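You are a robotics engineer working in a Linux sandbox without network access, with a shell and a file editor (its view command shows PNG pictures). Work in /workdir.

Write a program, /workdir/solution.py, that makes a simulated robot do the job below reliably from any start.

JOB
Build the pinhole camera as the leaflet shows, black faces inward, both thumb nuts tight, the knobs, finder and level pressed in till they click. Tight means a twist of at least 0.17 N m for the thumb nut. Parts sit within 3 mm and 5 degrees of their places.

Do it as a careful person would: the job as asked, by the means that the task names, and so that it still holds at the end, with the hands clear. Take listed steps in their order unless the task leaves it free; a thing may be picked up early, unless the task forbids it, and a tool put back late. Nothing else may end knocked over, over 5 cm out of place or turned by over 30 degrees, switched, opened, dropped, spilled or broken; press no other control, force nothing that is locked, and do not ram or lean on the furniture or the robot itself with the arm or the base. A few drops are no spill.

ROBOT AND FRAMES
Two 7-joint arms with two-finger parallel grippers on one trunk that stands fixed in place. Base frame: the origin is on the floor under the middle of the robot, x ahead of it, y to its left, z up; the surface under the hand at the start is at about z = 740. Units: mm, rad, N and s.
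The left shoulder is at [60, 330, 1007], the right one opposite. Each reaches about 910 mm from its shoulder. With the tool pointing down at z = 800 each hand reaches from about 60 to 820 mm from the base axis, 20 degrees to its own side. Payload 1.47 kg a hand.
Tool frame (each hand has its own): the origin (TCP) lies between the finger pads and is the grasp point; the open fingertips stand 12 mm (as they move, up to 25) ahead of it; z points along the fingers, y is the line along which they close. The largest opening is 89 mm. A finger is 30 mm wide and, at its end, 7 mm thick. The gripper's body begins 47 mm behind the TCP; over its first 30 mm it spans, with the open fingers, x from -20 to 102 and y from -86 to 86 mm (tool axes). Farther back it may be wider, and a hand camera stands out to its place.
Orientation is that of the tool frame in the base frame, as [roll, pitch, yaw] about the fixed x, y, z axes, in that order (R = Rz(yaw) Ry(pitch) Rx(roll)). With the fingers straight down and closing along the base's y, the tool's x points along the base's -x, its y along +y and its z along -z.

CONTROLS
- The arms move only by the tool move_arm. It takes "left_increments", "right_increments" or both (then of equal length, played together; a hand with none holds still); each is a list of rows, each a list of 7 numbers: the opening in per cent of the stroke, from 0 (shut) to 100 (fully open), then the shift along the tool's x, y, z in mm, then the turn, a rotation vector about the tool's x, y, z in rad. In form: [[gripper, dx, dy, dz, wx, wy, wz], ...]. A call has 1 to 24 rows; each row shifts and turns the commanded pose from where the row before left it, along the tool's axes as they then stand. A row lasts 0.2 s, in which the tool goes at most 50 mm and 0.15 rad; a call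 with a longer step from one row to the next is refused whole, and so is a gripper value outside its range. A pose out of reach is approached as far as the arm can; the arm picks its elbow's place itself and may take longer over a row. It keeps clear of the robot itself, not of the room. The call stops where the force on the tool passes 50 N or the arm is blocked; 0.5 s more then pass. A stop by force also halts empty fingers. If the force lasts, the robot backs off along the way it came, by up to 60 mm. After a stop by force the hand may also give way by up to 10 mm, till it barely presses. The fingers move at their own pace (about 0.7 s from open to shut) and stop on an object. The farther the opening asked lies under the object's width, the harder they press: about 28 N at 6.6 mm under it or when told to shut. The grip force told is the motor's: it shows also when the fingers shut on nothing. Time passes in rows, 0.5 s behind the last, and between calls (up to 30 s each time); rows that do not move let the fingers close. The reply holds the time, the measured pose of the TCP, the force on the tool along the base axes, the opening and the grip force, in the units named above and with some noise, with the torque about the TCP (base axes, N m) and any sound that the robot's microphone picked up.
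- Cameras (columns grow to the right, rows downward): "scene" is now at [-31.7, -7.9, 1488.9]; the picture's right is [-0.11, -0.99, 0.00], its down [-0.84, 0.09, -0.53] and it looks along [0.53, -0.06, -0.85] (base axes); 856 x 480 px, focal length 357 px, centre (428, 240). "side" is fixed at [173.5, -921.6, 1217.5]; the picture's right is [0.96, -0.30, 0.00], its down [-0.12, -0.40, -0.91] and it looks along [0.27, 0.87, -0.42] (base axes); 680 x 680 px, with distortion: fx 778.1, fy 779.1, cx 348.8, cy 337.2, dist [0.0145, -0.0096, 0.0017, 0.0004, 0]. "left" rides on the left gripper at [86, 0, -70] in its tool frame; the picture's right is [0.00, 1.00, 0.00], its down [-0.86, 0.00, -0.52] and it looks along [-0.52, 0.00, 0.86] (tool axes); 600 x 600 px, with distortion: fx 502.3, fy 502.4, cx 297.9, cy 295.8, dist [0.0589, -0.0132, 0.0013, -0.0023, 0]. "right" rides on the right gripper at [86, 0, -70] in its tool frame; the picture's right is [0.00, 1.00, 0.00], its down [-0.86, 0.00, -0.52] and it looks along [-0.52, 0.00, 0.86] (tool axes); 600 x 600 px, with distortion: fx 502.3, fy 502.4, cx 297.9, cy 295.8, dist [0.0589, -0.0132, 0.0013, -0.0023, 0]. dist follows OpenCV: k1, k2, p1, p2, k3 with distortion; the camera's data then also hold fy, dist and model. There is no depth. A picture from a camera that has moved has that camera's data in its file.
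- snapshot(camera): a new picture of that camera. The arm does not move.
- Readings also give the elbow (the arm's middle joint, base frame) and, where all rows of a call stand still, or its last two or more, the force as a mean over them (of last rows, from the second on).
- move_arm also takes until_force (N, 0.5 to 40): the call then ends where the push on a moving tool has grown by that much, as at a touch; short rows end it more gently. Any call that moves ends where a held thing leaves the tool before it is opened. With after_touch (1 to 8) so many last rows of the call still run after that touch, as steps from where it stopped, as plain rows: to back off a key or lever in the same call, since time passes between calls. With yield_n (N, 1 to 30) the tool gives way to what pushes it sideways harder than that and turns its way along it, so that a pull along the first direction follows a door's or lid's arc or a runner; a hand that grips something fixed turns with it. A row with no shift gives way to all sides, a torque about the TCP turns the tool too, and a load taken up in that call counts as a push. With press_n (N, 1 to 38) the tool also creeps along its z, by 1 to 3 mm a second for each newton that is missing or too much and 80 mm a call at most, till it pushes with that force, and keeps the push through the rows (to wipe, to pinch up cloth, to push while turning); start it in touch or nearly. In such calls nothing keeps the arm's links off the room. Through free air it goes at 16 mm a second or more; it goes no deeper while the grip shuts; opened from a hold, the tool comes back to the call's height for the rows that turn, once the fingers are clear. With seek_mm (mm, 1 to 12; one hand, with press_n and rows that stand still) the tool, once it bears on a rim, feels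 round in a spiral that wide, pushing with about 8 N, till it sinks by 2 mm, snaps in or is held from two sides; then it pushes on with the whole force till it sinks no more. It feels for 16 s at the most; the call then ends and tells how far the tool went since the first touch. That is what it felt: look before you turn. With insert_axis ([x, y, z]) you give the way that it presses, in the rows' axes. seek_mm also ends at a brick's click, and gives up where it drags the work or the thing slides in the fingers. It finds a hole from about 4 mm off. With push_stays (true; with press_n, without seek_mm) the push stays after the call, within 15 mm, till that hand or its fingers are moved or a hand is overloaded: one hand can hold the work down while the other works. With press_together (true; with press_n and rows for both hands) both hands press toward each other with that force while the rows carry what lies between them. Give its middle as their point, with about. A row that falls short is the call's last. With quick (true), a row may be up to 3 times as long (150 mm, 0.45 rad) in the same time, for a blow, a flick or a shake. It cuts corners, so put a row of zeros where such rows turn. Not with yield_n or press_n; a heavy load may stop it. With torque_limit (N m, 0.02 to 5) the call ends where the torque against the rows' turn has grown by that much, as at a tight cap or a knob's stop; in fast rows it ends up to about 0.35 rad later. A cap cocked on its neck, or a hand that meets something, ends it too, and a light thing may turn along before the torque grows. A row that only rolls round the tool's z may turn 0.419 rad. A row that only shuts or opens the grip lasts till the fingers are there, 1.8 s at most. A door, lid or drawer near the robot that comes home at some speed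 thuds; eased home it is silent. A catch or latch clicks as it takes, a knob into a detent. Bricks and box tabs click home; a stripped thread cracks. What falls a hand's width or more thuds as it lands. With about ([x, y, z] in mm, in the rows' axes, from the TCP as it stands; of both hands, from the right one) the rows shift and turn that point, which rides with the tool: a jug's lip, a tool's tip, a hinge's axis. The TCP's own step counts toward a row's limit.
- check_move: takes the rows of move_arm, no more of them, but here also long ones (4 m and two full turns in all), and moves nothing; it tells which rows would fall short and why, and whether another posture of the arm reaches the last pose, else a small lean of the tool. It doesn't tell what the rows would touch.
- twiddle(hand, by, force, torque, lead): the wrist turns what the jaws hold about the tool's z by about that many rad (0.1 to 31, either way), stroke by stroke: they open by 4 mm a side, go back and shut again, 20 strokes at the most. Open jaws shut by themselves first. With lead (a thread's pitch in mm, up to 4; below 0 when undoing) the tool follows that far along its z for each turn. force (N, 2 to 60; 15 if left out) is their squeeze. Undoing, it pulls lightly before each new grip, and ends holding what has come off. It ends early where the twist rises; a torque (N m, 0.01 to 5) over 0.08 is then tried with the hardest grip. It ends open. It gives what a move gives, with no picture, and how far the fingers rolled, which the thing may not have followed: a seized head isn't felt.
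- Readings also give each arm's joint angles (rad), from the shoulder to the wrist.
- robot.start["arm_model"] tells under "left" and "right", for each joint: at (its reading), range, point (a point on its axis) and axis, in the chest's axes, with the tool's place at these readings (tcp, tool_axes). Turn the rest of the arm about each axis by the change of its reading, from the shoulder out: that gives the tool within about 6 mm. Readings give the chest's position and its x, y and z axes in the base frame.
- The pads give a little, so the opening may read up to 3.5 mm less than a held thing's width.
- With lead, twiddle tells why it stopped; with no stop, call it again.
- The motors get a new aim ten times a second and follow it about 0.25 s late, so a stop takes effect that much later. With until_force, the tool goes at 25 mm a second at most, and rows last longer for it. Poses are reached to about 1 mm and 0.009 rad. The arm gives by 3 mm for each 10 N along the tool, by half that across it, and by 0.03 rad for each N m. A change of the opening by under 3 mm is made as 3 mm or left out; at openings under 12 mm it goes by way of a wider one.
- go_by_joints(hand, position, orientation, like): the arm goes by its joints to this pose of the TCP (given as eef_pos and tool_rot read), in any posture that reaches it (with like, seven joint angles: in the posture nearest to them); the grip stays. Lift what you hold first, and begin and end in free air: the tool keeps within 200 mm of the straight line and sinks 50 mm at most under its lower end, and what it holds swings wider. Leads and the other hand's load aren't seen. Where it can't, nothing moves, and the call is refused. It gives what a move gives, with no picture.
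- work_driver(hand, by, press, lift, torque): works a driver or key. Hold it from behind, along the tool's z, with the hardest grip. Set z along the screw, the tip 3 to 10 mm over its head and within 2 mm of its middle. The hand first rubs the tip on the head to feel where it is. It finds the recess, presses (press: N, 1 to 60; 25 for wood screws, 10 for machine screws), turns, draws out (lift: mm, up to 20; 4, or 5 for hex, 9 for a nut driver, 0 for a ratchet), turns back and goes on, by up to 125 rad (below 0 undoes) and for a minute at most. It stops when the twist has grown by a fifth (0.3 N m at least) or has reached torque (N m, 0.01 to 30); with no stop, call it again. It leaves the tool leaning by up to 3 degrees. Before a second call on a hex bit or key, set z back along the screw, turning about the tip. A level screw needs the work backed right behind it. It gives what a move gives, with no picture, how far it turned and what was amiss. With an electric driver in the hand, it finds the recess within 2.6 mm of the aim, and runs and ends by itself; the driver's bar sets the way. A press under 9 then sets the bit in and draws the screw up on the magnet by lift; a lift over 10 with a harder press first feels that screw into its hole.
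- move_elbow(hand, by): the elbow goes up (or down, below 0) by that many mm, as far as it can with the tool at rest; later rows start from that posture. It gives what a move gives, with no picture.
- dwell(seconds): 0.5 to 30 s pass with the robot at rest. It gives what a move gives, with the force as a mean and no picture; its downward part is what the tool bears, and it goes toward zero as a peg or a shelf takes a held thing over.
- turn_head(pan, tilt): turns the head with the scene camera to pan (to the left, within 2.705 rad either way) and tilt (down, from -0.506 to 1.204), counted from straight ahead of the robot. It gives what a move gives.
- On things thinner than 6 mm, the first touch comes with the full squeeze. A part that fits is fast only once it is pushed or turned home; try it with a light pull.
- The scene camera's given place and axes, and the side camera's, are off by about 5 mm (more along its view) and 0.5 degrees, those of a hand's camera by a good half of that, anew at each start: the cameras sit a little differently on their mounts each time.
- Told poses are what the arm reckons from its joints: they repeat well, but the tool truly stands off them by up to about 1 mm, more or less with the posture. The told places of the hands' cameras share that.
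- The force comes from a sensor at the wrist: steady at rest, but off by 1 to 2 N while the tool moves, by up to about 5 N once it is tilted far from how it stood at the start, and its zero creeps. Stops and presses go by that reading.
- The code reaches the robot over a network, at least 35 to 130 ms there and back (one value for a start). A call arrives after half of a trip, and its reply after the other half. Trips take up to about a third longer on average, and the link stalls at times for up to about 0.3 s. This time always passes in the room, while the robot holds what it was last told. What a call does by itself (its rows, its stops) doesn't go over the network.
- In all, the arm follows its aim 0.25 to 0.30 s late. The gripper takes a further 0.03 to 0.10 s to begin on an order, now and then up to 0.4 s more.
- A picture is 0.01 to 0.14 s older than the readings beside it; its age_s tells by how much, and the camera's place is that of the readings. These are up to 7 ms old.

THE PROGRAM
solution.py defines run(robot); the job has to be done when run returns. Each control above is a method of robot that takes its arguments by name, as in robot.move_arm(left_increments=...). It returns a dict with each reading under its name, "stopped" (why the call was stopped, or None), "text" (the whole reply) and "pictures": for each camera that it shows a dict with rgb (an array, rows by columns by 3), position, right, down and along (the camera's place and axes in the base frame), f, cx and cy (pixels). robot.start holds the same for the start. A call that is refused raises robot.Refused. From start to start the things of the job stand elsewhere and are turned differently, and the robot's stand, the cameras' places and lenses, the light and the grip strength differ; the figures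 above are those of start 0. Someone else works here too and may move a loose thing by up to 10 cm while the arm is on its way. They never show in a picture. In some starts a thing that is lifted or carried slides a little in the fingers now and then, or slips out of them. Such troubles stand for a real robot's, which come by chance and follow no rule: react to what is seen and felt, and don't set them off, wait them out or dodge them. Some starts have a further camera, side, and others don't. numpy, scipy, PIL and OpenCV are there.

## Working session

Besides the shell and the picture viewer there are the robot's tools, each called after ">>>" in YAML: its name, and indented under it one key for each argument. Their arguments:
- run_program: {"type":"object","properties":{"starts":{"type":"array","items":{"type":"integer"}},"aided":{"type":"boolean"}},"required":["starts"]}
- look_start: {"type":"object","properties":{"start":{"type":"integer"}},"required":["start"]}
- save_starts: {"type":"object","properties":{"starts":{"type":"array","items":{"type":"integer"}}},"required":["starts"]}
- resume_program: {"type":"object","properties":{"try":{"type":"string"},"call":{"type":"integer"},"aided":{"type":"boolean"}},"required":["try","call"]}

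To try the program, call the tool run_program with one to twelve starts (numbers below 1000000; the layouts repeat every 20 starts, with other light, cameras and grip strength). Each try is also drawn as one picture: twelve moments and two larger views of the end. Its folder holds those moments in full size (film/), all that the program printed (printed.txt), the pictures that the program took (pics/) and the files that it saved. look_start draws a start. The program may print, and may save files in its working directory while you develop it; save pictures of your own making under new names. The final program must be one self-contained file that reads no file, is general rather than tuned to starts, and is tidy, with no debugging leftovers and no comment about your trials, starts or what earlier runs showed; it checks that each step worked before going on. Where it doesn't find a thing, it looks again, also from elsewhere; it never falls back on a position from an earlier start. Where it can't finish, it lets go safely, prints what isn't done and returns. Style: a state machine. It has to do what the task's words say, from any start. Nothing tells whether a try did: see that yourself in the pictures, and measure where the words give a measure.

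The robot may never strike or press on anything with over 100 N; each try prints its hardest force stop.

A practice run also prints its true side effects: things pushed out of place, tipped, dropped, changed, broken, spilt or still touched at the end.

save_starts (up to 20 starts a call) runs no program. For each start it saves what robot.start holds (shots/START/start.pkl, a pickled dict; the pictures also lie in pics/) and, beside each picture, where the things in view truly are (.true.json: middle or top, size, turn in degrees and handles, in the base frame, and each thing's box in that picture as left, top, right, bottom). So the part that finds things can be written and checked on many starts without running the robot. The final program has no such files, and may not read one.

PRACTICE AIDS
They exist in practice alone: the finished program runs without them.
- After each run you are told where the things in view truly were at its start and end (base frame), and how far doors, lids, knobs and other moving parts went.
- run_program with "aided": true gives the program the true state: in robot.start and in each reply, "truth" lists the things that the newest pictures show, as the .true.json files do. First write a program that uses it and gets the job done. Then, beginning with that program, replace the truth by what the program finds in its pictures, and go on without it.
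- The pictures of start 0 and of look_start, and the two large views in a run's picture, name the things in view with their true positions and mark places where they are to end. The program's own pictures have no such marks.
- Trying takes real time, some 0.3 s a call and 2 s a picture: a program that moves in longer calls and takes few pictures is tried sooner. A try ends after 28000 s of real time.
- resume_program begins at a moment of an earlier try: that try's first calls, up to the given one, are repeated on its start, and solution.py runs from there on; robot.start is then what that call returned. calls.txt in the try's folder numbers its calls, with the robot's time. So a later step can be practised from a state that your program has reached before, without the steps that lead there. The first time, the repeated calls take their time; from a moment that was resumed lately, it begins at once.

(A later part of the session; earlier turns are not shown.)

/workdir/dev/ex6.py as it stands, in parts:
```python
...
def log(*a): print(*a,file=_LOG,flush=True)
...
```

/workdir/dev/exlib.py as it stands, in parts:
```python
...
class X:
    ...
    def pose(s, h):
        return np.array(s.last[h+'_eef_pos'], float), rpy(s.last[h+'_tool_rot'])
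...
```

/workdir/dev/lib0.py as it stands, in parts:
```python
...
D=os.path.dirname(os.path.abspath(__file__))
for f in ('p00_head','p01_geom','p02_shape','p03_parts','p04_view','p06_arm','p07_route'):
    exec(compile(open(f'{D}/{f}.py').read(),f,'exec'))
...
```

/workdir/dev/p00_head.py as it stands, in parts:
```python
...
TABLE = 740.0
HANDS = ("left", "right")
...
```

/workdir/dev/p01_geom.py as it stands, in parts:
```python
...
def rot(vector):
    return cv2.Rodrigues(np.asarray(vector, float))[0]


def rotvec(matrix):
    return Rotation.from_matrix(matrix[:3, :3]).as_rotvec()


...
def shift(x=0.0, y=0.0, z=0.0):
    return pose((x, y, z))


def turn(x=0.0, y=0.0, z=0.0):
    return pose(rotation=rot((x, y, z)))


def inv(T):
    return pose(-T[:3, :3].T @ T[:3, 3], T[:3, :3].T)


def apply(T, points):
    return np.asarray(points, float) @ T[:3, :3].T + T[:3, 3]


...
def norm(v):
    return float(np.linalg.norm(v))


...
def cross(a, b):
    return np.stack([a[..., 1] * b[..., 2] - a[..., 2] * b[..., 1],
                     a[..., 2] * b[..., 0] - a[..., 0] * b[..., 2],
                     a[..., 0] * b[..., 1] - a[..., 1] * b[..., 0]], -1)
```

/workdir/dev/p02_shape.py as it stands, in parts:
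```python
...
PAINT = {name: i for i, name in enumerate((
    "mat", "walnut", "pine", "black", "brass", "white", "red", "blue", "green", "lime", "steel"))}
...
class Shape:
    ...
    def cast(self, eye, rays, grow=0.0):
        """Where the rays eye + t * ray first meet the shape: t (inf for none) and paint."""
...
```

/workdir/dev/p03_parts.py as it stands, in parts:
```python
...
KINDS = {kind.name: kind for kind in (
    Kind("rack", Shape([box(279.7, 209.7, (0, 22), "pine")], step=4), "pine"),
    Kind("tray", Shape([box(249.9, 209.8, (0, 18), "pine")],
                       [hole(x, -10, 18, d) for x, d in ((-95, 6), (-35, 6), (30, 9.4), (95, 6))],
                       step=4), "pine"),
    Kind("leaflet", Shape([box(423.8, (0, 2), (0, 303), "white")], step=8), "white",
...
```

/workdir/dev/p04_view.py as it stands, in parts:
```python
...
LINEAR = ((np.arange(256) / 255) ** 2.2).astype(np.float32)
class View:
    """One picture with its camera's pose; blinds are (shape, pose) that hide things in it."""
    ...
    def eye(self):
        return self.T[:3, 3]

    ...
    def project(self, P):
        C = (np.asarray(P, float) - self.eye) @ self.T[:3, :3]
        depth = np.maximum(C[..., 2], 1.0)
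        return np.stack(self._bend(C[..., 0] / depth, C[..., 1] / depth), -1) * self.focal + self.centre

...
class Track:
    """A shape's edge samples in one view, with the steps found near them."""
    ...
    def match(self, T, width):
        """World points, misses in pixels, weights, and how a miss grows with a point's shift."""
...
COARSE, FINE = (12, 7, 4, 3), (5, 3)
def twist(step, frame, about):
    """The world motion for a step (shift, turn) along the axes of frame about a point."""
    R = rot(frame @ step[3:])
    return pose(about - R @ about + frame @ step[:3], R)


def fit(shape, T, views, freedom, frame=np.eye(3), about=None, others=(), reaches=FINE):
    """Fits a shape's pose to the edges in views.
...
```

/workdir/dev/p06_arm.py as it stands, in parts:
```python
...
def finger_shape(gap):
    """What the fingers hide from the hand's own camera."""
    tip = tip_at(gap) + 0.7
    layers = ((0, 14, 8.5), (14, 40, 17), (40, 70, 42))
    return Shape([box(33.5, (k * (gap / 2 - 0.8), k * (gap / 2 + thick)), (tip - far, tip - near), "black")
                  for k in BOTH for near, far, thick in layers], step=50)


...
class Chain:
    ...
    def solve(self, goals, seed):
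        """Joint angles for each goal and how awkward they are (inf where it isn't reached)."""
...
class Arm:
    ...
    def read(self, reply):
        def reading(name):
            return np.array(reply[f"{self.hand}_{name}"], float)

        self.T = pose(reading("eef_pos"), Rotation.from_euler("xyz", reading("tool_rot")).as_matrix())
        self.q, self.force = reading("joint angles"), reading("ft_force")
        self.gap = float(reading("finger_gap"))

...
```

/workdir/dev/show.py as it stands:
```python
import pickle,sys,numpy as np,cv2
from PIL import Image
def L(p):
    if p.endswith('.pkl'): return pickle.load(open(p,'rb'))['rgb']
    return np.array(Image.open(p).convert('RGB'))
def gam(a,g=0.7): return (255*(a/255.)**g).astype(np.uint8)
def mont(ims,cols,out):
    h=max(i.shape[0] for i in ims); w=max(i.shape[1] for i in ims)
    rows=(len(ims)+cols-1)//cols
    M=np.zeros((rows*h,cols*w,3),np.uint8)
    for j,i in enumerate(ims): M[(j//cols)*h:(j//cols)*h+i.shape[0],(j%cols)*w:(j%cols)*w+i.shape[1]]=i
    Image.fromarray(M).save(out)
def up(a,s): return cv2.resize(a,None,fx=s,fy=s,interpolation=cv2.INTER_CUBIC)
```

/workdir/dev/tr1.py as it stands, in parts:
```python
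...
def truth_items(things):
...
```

View /workdir/v/a.png

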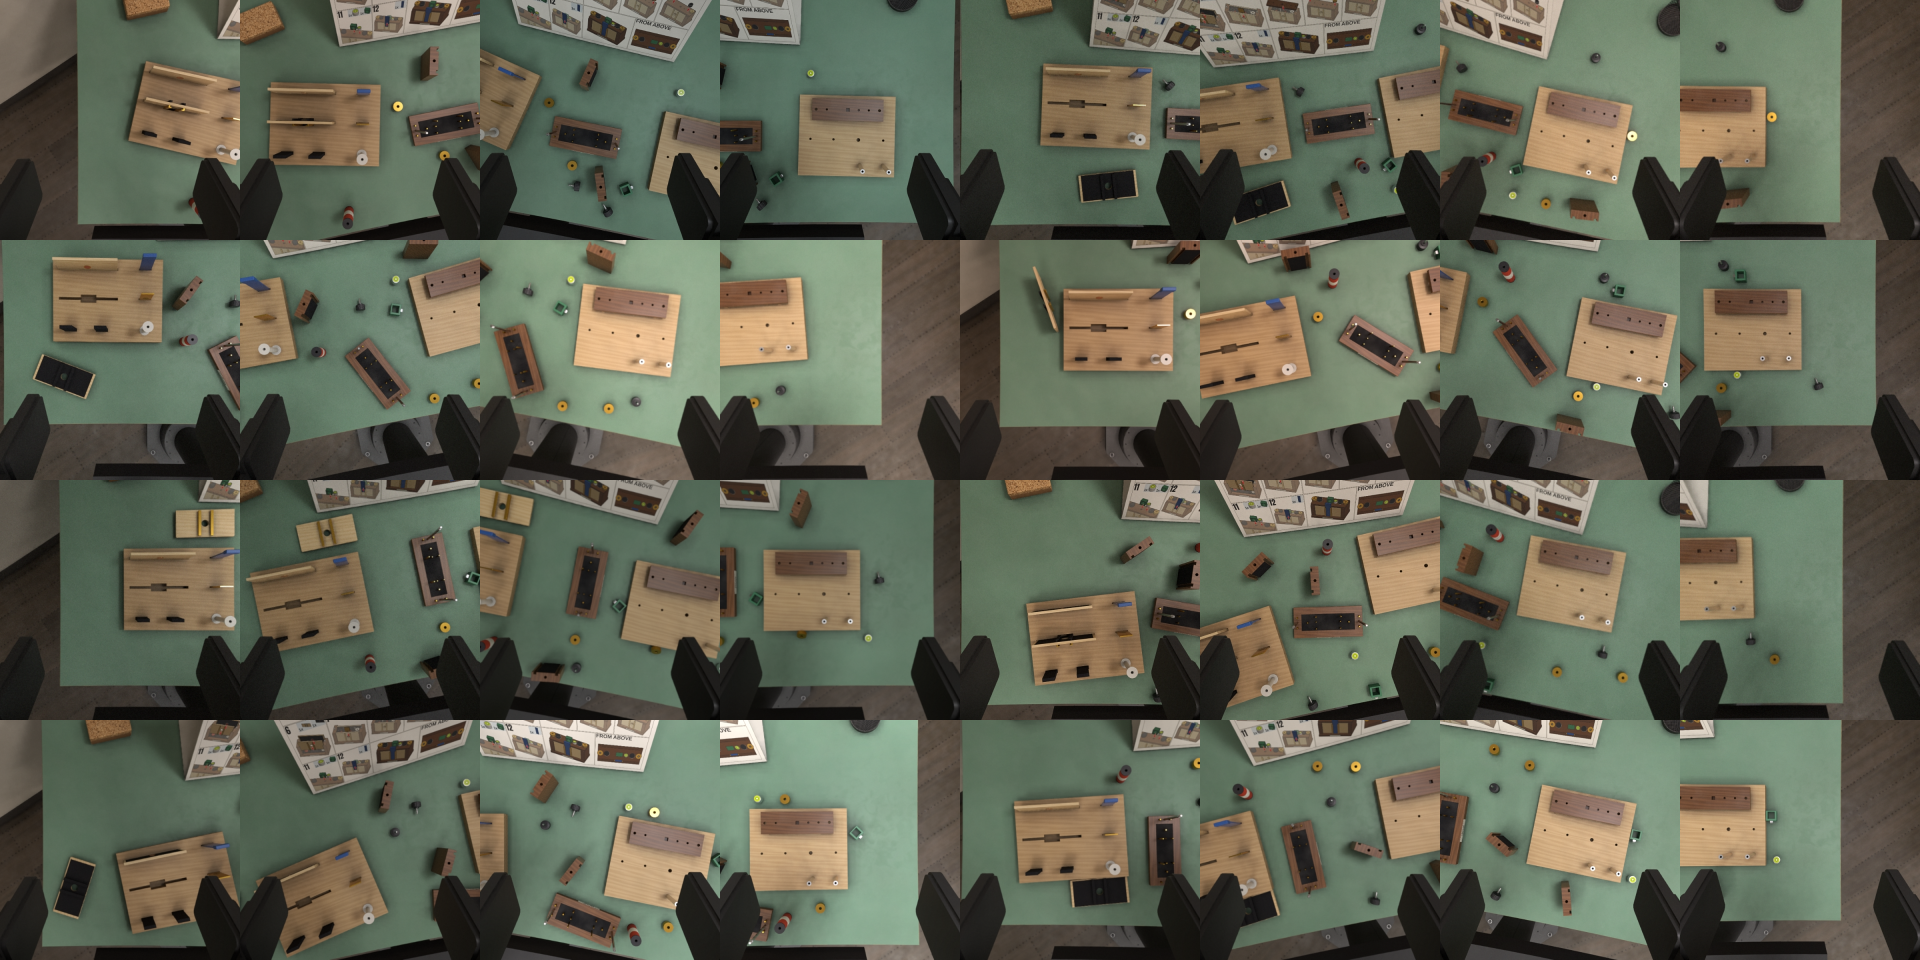

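```bash
cd /workdir/dev; python - <<'EOF'
s=open('p04_view.py').read().rstrip('\n')
s+='''


def calibrate(shape, T, views):
    """Fits how a hand's camera sits on its mount to views of a thing that stands on the table.

    Returns the camera's pose in its told frame, the thing's pose and the share of edges borne out.
    """
    spreads = [3] * 3 + [0.006] * 3 + [10, 10, 0.7, 0.002, 0.002, 0.06] + [0.4] * 3 * len(views)
    stiffness = 1 / np.array(spreads) ** 2
    start, about, total = T, T[:3, 3], np.zeros(len(spreads))
    for reach in (14, 9) + FINE:
        tracks = [(k, Track(view, shape, T, (), reach)) for k, view in enumerate(views)]
        tracks = [(k, track) for k, track in tracks if len(track.P)]
        for width in (0.7 * reach, 0.45 * reach, 0.3 * reach):
            H, b = np.diag(stiffness), stiffness * total
            for k, track in tracks:
                W, miss, weight, g = track.match(T, width)
                R, J = track.view.T[:3, :3], np.zeros((len(W), len(spreads)))
                J[:, :6] = -np.hstack([g @ R, cross(W - track.view.eye, g) @ R])
                J[:, 6:12] = np.hstack([g, cross(W - about, g)])
                J[:, 12 + 3 * k:15 + 3 * k] = -g
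                weight = weight / (0.5 * width) ** 2 / 3
                H, b = H + (J.T * weight) @ J, b + J.T @ (weight * miss)
            total = total - np.linalg.solve(H, b)
            error, T = pose(total[:3], rot(total[3:6])), twist(total[6:12], np.eye(3), about) @ start
            for view, offset in zip(views, total[12:].reshape(-1, 3)):
                view.T = pose(offset) @ view.told @ error
    return error, T, float(np.mean([t.match(T, 1.5)[2].mean() for _, t in tracks] or 0.0))


'''
open('p04_view.py','w').write(s)
EOF
cat > ds.py <<'EOF'
from tr1 import *
import glob
def folder(i): return glob.glob(f'{D}/../runs/01[12]_start{i}/')[0]
def truth(i): return json.load(open(f'{D}/../shots/{i}/pics/000_scene.true.json'))['things']
def load(i,name,err=None):
    p=folder(i)+name+'.pkl'
    if not os.path.exists(p): return None
    d=pickle.load(open(p,'rb')); v=View(d,err)
    if 'tool' in d: v.tool=d['tool']; v.blinds=[(finger_shape(89),d['tool'])]
    return v
EOF
cat > c1.py <<'EOF'
from ds import *
import time
out={}
rng=np.random.default_rng(0)
for i in range(20,40):
    items=truth_items(truth(i)); T0=[T[0] for k,T in items if k.name=='base'][0]
    s=''
    for h in HANDS:
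        vs=[v for v in (load(i,f'{h}_c{k}') for k in range(4)) if v]
        t=time.time(); E,T,q=calibrate(KINDS['base'].shape,T0@shift(*rng.normal(0,2,2))@turn(z=rng.normal(0,.01)),vs)
        off=[np.round((v.T@inv(v.told@E))[:3,3],1) for v in vs]
        E2,T2,q2=calibrate(KINDS['base'].shape,T@turn(z=math.pi),[v for v in (load(i,f'{h}_c{k}') for k in range(4)) if v])
        out[i,h]=E
        s+=f' | {E[:3,3].round(1)} {np.degrees(rotvec(E)).round(2)} d{(T-T0)[:3,3].round(1)} q{q:.2f}/{q2:.2f} off{np.abs(off).max():.1f} {time.time()-t:.1f}s'
    print(i,s)
pickle.dump(out,open('mounts.pkl','wb'))
EOF
export OMP_NUM_THREADS=1; python c1.py
```

```text
20  | [ 0.2 -1.  -1. ] [0.04 0.25 0.05] d[-1.4  1.2 -0. ] q0.78/0.73 off0.3 0.6s | [ 3.7  1.8 -2.2] [-0.15  0.16 -0.19] d[-0.6  0.1 -0.9] q0.81/0.75 off0.6 0.5s
21  | [-1.   3.3  0.3] [ 0.23  0.08 -0.14] d[0.5 0.8 0.4] q0.77/0.72 off0.4 0.6s | [-0.  -0.2 -5.5] [ 0.24 -0.09 -0.19] d[ 0.3  0.2 -0.8] q0.76/0.71 off0.4 0.5s
22  | [-1.6 -0.7 -3.9] [-0.21 -0.19  0.09] d[1.4 1.1 0.3] q0.77/0.72 off0.4 0.6s | [0.9 2.  3.5] [ 0.06 -0.3  -0.01] d[ 0.6  0.8 -0.3] q0.74/0.70 off0.5 0.5s
23  | [ 0.7 -1.1  1. ] [ 0.22 -0.02  0.09] d[-0.1 -0.1 -0.3] q0.76/0.71 off0.4 0.6s | [ 2.   1.3 -2.5] [ 0.3  -0.03  0.08] d[-0.1 -0.4 -0.4] q0.79/0.74 off0.3 0.5s
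24  | [-0.7 -0.2  0.2] [-0.14  0.07 -0.01] d[ 1.5 -1.   0.2] q0.77/0.71 off0.6 0.4s | [ 0.7  0.3 -3.6] [ 0.3   0.29 -0.06] d[ 0.7 -0.1 -0.8] q0.76/0.70 off0.5 0.5s
25  | [1.7 0.5 0.4] [ 0.22  0.13 -0.01] d[-0.4  1.4  0. ] q0.79/0.74 off0.3 0.5s | [-1.6 -2.3 -0.8] [-0.15 -0.31  0.06] d[ 0.9  0.2 -0.8] q0.78/0.72 off0.6 0.6s
26  | [-0.8 -0.2 -4.8] [ 0.38 -0.11  0.15] d[1.5 0.2 0.1] q0.78/0.74 off0.2 0.5s | [1.1 3.6 2. ] [ 0.29 -0.16  0.06] d[ 0.3  0.  -0.9] q0.78/0.74 off0.4 0.6s
27  | [-0.7  0.8  0.9] [ 0.   -0.29 -0.16] d[ 0.1 -1.8  0.3] q0.77/0.71 off0.2 0.6s | [ 0.   3.3 -2.9] [-0.26  0.02  0.11] d[ 0.1 -0.4 -0.8] q0.80/0.76 off0.4 0.3s
28  | [-1.6  0.6 -0.9] [ 0.06  0.28 -0.13] d[ 0.5  1.3 -0.4] q0.78/0.73 off0.4 0.5s | [ 2.  -2.4 -3.5] [ 0.14  0.15 -0.36] d[-0.3  0.  -0.8] q0.78/0.73 off0.4 0.6s
29  | [ 0.1 -1.1 -1.8] [-0.1   0.07  0.09] d[0.8 0.1 0.1] q0.78/0.74 off0.3 0.4s | [-1.8  2.6 -0.8] [ 0.1   0.06 -0.12] d[-0.4  0.9 -0.4] q0.78/0.73 off0.3 0.6s
30  | [-1.5  4.3 -1.7] [ 0.14  0.32 -0.24] d[ 0.9  0.4 -0. ] q0.78/0.72 off0.5 0.5s | [-0.1  2.1 -6.2] [-0.26 -0.06  0.09] d[ 0.7  1.1 -0.6] q0.79/0.73 off0.3 0.5s
31  | [1.7 0.3 0.8] [-0.21 -0.07  0.67] d[-0.9  2.   1.5] q0.71/0.73 off1.4 0.5s | [-0.1  1.5 -4.1] [ 0.02 -0.05 -0.02] d[-0.6 -0.3 -0.9] q0.77/0.72 off0.4 0.5s
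32  | [-0.2  0.4 -2.8] [-0.04  0.01  0.08] d[ 1.4  0.2 -0. ] q0.79/0.74 off0.2 0.5s | [-1.   1.1  2. ] [0.16 0.23 0.02] d[ 0.1 -1.  -0.6] q0.78/0.74 off0.5 0.5s
33  | [ 0.1  2.  -4. ] [-0.05  0.4  -0.17] d[-1.2 -2.3 -0.5] q0.68/0.74 off0.6 0.6s | [-1.9 -2.  -4.3] [ 0.13  0.1  -0.5 ] d[-0.1  0.1 -1.6] q0.66/0.73 off1.2 0.6s
34  | [-0.6 -0.1 -0.8] [ 0.03 -0.28 -0.57] d[-0.2 -0.5  0.4] q0.71/0.72 off1.0 0.5s | [-0.6  2.4 -4.7] [ 0.32 -0.61  0.13] d[-0.5 -2.2 -0.4] q0.52/0.64 off0.7 0.4s
35  | [-2.2  3.4 -3.7] [ 0.16  0.26 -0.02] d[-0.4 -0.6 -0. ] q0.78/0.73 off0.2 0.5s | [-0.3  1.1 -2.8] [-0.01  0.39 -0.02] d[-0.9  0.7 -0.8] q0.78/0.73 off0.6 0.5s
36  | [ 2.3  0.5 -0.9] [0.35 0.07 0.17] d[-0.3  1.9 -0. ] q0.78/0.74 off0.2 0.4s | [-1.5  0.2 -4.9] [ 0.06 -0.04  0.39] d[-0.5  1.  -1. ] q0.79/0.74 off0.3 0.5s
37  | [-1.4  1.2  2.8] [ 0.03 -0.07  0.08] d[ 0.  -0.8  0.1] q0.76/0.73 off0.5 0.5s | [-2.   2.9 -3.8] [-0.07  0.24  0.35] d[ 0.1  0.6 -0.7] q0.77/0.71 off0.4 0.6s
38  | [ 0.4 -0.7  4.1] [-0.22 -0.25  0.38] d[-0.2  1.2  0.9] q0.70/0.73 off0.8 0.6s | [ 0.   1.  -3.4] [ 0.29  0.11 -0.03] d[-0.3 -0.1 -0.7] q0.77/0.72 off0.4 0.5s
39  | [ 2.4 -1.9  6.6] [ 0.19 -0.1   0.63] d[-1.5  1.1  0.1] q0.77/0.72 off0.4 0.6s | [-1.9  0.7 -4.4] [ 0.06  0.29 -0.09] d[-0.9  0.7 -1.1] q0.78/0.72 off0.5 0.5s
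```

```bash
cd /workdir/dev; cat > c2.py <<'EOF'
from ds import *
# robust offline calibration: several random restarts
out={}
rng=np.random.default_rng(0)
for i in range(20,40):
    items=truth_items(truth(i)); T0=[T[0] for k,T in items if k.name=='base'][0]
    for h in HANDS:
        best=None
        for rep in range(6):
            vs=[v for v in (load(i,f'{h}_c{k}') for k in range(4)) if v]
            E,T,q=calibrate(KINDS['base'].shape,T0@shift(*rng.normal(0,1.5*min(rep,1),3)),vs)
            if best is None or q>best[2]: best=(E,T,q)
            if q>.755: break
        out[i,h]=best[0]
        if rep: print(i,h,rep,best[2])
pickle.dump(out,open('mounts.pkl','wb'))
EOF
export OMP_NUM_THREADS=1; python c2.py; python -c "
from ds import *
for i in (20,21,22):
  for h in HANDS:
    d=pickle.load(open(folder(i)+h+'_s0.pkl','rb')); print(d['f'],d['fy'],d['cx'],d['cy'],d['dist'],d['mount'][:3,3],d['position'],d['right'])
mont([cv2.resize(load(i,'scene').rgb,None,fx=.75,fy=.75,interpolation=cv2.INTER_AREA) for i in (20,22,23,26,35,36)],3,'../v/a.png')"
```

```text
22 right 5 0.7455418789485242
34 right 5 0.781676911359973
502.3 502.4 297.9 295.8 [ 0.06 -0.01  0.   -0.    0.  ] [ 87.44   1.01 -70.53] [ 479.1  392.2 1279.5] [-0. -1.  0.]
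502.3 502.4 297.9 295.8 [ 0.06 -0.01  0.   -0.    0.  ] [ 86.5    0.08 -68.2 ] [ 478.5 -389.9 1281. ] [ 0. -1. -0.]
502.3 502.4 297.9 295.8 [ 0.06 -0.01  0.   -0.    0.  ] [ 85.66   1.37 -70.77] [ 480.9  392.7 1279.9] [-0. -1.  0.]
502.3 502.4 297.9 295.8 [ 0.06 -0.01  0.   -0.    0.  ] [ 86.16   0.13 -67.97] [ 479.4 -389.8 1279.3] [ 0. -1. -0.]
502.3 502.4 297.9 295.8 [ 0.06 -0.01  0.   -0.    0.  ] [ 86.91   1.5  -70.55] [ 479.1  393.3 1279.8] [-0. -1.  0.]
502.3 502.4 297.9 295.8 [ 0.06 -0.01  0.   -0.    0.  ] [ 86.46   0.06 -68.47] [ 478.4 -390.  1279.4] [ 0. -1.  0.]
```

View /workdir/v/a.png

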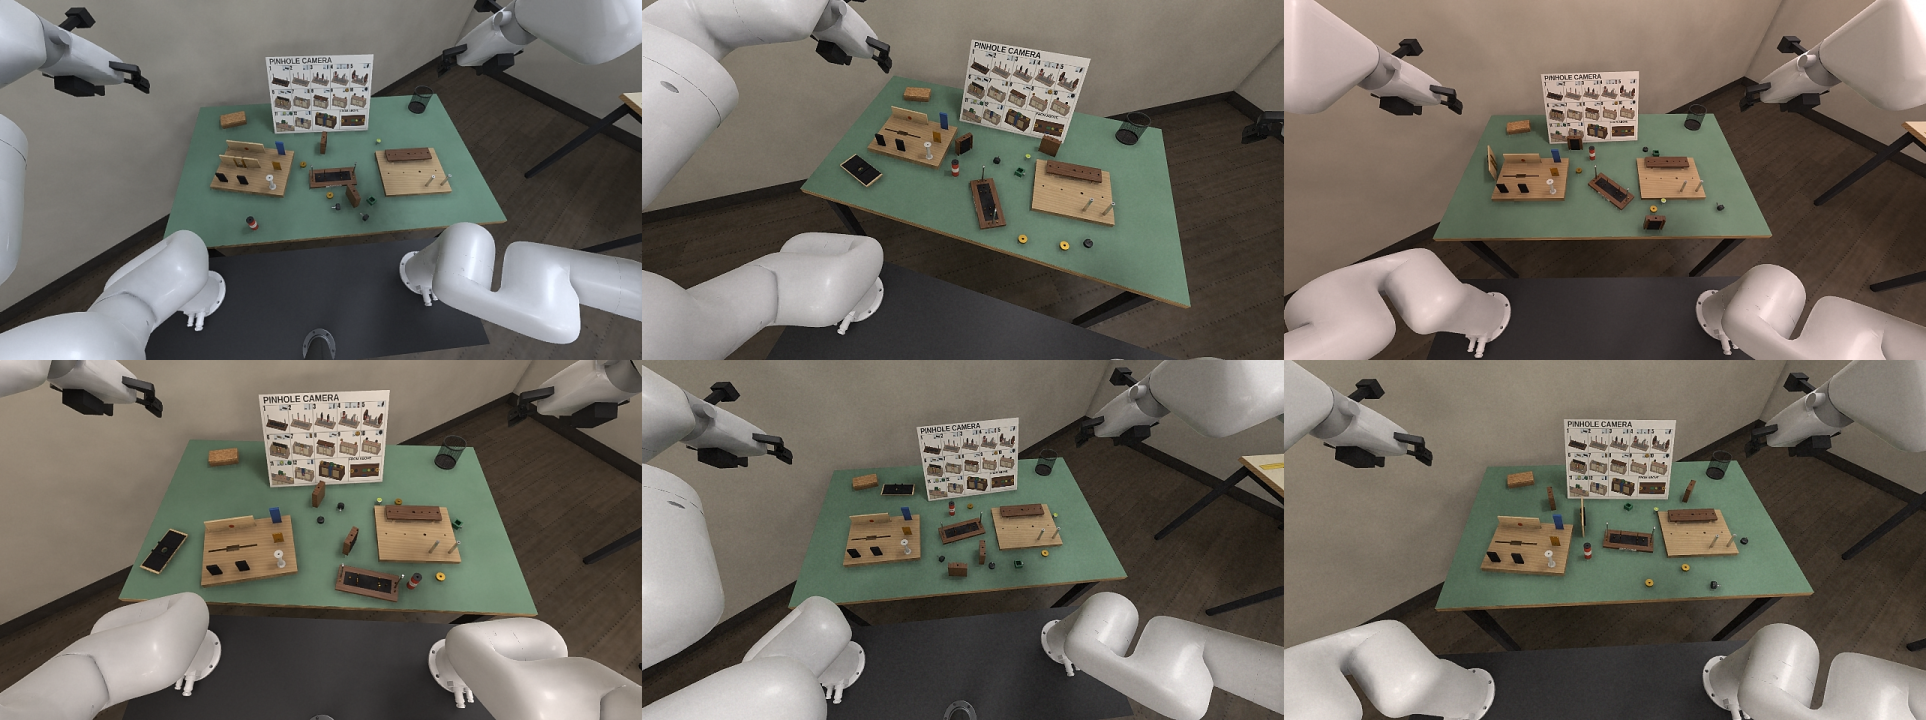

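```bash
cd /workdir/dev; cat > p05_find.py <<'EOF'
# ---------------------------------------------------------------- finding things by colour

#COLOURS
LEVELS = 40


def hues(linear, mat):
    """Log ratios of red and blue to green, and log brightness, all against the mat's colour."""
    logs = np.log(linear / mat + 0.05)
    return np.stack([logs[..., 0] - logs[..., 1], logs[..., 2] - logs[..., 1], logs[..., 1]], -1)


def mat_colour(rgb):
    pixels = LINEAR[rgb[::4, ::4]].reshape(-1, 3)
    r, g, b = pixels.T
    green = (g > 1.25 * r) & (g > 1.05 * b) & (g > 0.02)
    return np.median(pixels[green], 0) if green.sum() > 200 else np.array([0.10, 0.17, 0.11])


EOF
sed -i "s/'p04_view',/'p04_view','p05_find',/" lib0.py
cat > c3.py <<'EOF'
from ds import *
M=pickle.load(open('mounts.pkl','rb'))
rng=np.random.default_rng(0)
def render(v,items,step=2):
    ys,xs=np.mgrid[0:v.size[1]:step,0:v.size[0]:step]; px=np.stack([xs,ys],-1).astype(float)
    rays=v.rays(px); depth=((TABLE-v.eye[2])/np.minimum(rays[...,2],-1e-3)); lab=np.zeros(xs.shape,int); who=np.zeros(xs.shape,int)
    for n,(sh,T) in enumerate(list(items)+v.blinds):
        c=np.array(list(itertools.product(*zip(sh.lo,sh.hi)))); uv=v.project(apply(T,c))
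        lo=np.clip((uv.min(0)/step).astype(int)-2,0,None); hi=np.clip((uv.max(0)/step).astype(int)+3,0,None)
        if n>=len(items): lo=[0,0]; hi=[999,999]
        sl=(slice(lo[1],hi[1]),slice(lo[0],hi[0])); r=rays[sl]
        if not r.size: continue
        eye=apply(inv(T),v.eye); rl=r.reshape(-1,3)@T[:3,:3]
        t,p=sh.cast(eye,rl); ok=np.isfinite(t); P=eye+rl*np.where(ok,t,0)[:,None]
        for c_,d_,ax,pa in sh.discs: p=np.where(np.linalg.norm(P-c_,axis=1)<d_/2+.3,PAINT[pa] if pa=='lime' else -1,p)
        t=t.reshape(r.shape[:2]); p=p.reshape(t.shape); m=t<depth[sl]
        depth[sl][m]=t[m]; lab[sl][m]=p[m] if n<len(items) else -1; who[sl][m]=n+1
    return lab,who,v.eye+rays*depth[...,None]
if __name__=='__main__':
  S={}
  for i in range(20,40):
    items=truth_items(truth(i)); sv=[load(i,f'{h}_{n}',M[i,h]) for h in HANDS for n in('s0','s1')]
    its=[]
    for k,Ts in items:
        if k.name in('thumb nut',) and False: continue
        res=[fit(k.shape,T,sv,[1,1,.5,.01,.01,.01],reaches=(3,3)) for T in Ts]
        if len(Ts)==2: its.append((k,res[1 if i==24 else 0][0]))
        else: its.append((k,res[0][0]))
    for h in HANDS:
      for n in ('s0','s1','c0','c1','c2','c3'):
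        v=load(i,f'{h}_{n}',M[i,h])
        if v is None: continue
        lab,who,P=render(v,[(k.shape,T) for k,T in its])
        F=hues(LINEAR[v.rgb[::2,::2]],mat_colour(v.rgb))
        key=(lab+1+20*who).astype(np.float32); ker=np.ones((3,3),np.uint8)
        pure=(cv2.erode(key,ker)==cv2.dilate(key,ker))
        for w in np.unique(who):
            if w>len(its): continue
            name=its[w-1][0].name if w else 'table'
            for p in np.unique(lab[who==w]):
                if p<0: continue
                m=(who==w)&(lab==p)&pure
                if w==0: m&=(P[...,0]>320)&(P[...,0]<640)&(np.abs(P[...,1])<500)
                f=F[m]
                if len(f): S.setdefault((name,list(PAINT)[p]),[]).append(f[rng.permutation(len(f))[:1500 if w==0 else 150]])
  S={k:np.vstack(v) for k,v in S.items()}
  pickle.dump(S,open('samples.pkl','wb'))
  for k in sorted(S,key=lambda k:k[1]): print(k,len(S[k]),*np.percentile(S[k],[5,50,95],axis=0).T)
EOF
export OMP_NUM_THREADS=1; time python c3.py
```

```text
('baffle', 'black') 5060 [0.12 0.25 0.36] [-0.04  0.11  0.27] [-2.91 -2.59 -2.33]
('front panel', 'black') 9914 [0.05 0.2  0.33] [0.   0.16 0.29] [-2.91 -2.59 -2.31]
('base', 'black') 31068 [0.18 0.3  0.42] [0.09 0.21 0.3 ] [-2.61 -2.29 -1.95]
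('end block', 'black') 11140 [0.49 0.77 1.02] [-0.49 -0.35 -0.21] [-2.28 -1.73 -1.06]
('window panel', 'black') 133 [0.13 0.17 0.27] [-0.1   0.02  0.06] [-2.84 -2.75 -2.67]
('shutter', 'blue') 6115 [-0.5   0.11  0.64] [0.41 0.97 1.45] [-1.92 -0.94 -0.06]
('front panel', 'brass') 692 [0.4  1.05 1.27] [-1.75 -1.52 -0.54] [-1.88 -0.76  1.01]
('pinhole plate', 'brass') 3034 [0.95 1.16 1.38] [-1.73 -1.07 -0.56] [-1.63 -0.93 -0.3 ]
('thumb nut', 'brass') 18278 [0.4  0.94 1.09] [-1.68 -1.49 -0.72] [-1.38 -0.43  1.43]
('base', 'brass') 5217 [0.39 0.96 1.3 ] [-1.51 -0.87 -0.11] [-2.83 -1.92  0.37]
('table', 'mat') 352500 [-0.05  0.01  0.08] [-0.07  0.    0.07] [-0.76  0.05  0.36]
('front panel', 'pine') 8228 [0.57 0.78 0.85] [-0.45 -0.29 -0.15] [-1.26  0.23  0.89]
('window panel', 'pine') 5451 [0.72 0.86 0.94] [-0.46 -0.36 -0.13] [-0.7   0.11  0.91]
('rack', 'pine') 20005 [0.75 0.87 0.94] [-0.42 -0.32 -0.21] [-1.21 -0.07  0.39]
('tray', 'pine') 28723 [0.6  0.81 0.87] [-0.46 -0.24 -0.17] [-1.61  0.5   0.78]
('film roll', 'red') 10624 [1.49 2.2  2.52] [-0.36 -0.24 -0.09] [-2.63 -2.13 -1.61]
('base', 'steel') 23776 [0.06 0.5  0.99] [-0.31 -0.08  0.33] [-2.33 -1.2   0.51]
('film roll', 'steel') 7462 [0.31 0.41 0.5 ] [0.19 0.33 0.41] [-2.17 -1.51 -0.61]
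('roller', 'steel') 2116 [0.47 0.83 0.9 ] [-0.36 -0.29  0.  ] [-0.62 -0.21  0.08]
('base', 'walnut') 31714 [0.81 1.01 1.15] [-0.34 -0.13  0.13] [-1.57 -0.79 -0.11]
('end block', 'walnut') 34301 [0.04 0.86 1.15] [-0.46 -0.23  0.1 ] [-2.92 -1.63 -0.35]
('top plate', 'walnut') 12030 [0.8  0.95 1.14] [-0.41 -0.04  0.17] [-2.1  -0.75 -0.14]
('film roll', 'white') 7331 [0.4  0.49 0.61] [-0.08  0.08  0.2 ] [-0.71  0.07  0.77]
('spool', 'white') 9340 [0.49 0.53 0.67] [-0.02  0.22  0.3 ] [-0.41  0.47  1.24]
('base', 'white') 1367 [0.27 0.43 0.64] [-0.14  0.06  0.15] [-1.42 -0.24  0.46]
real	0m32.002s
user	0m28.876s
sys	0m2.950s
```

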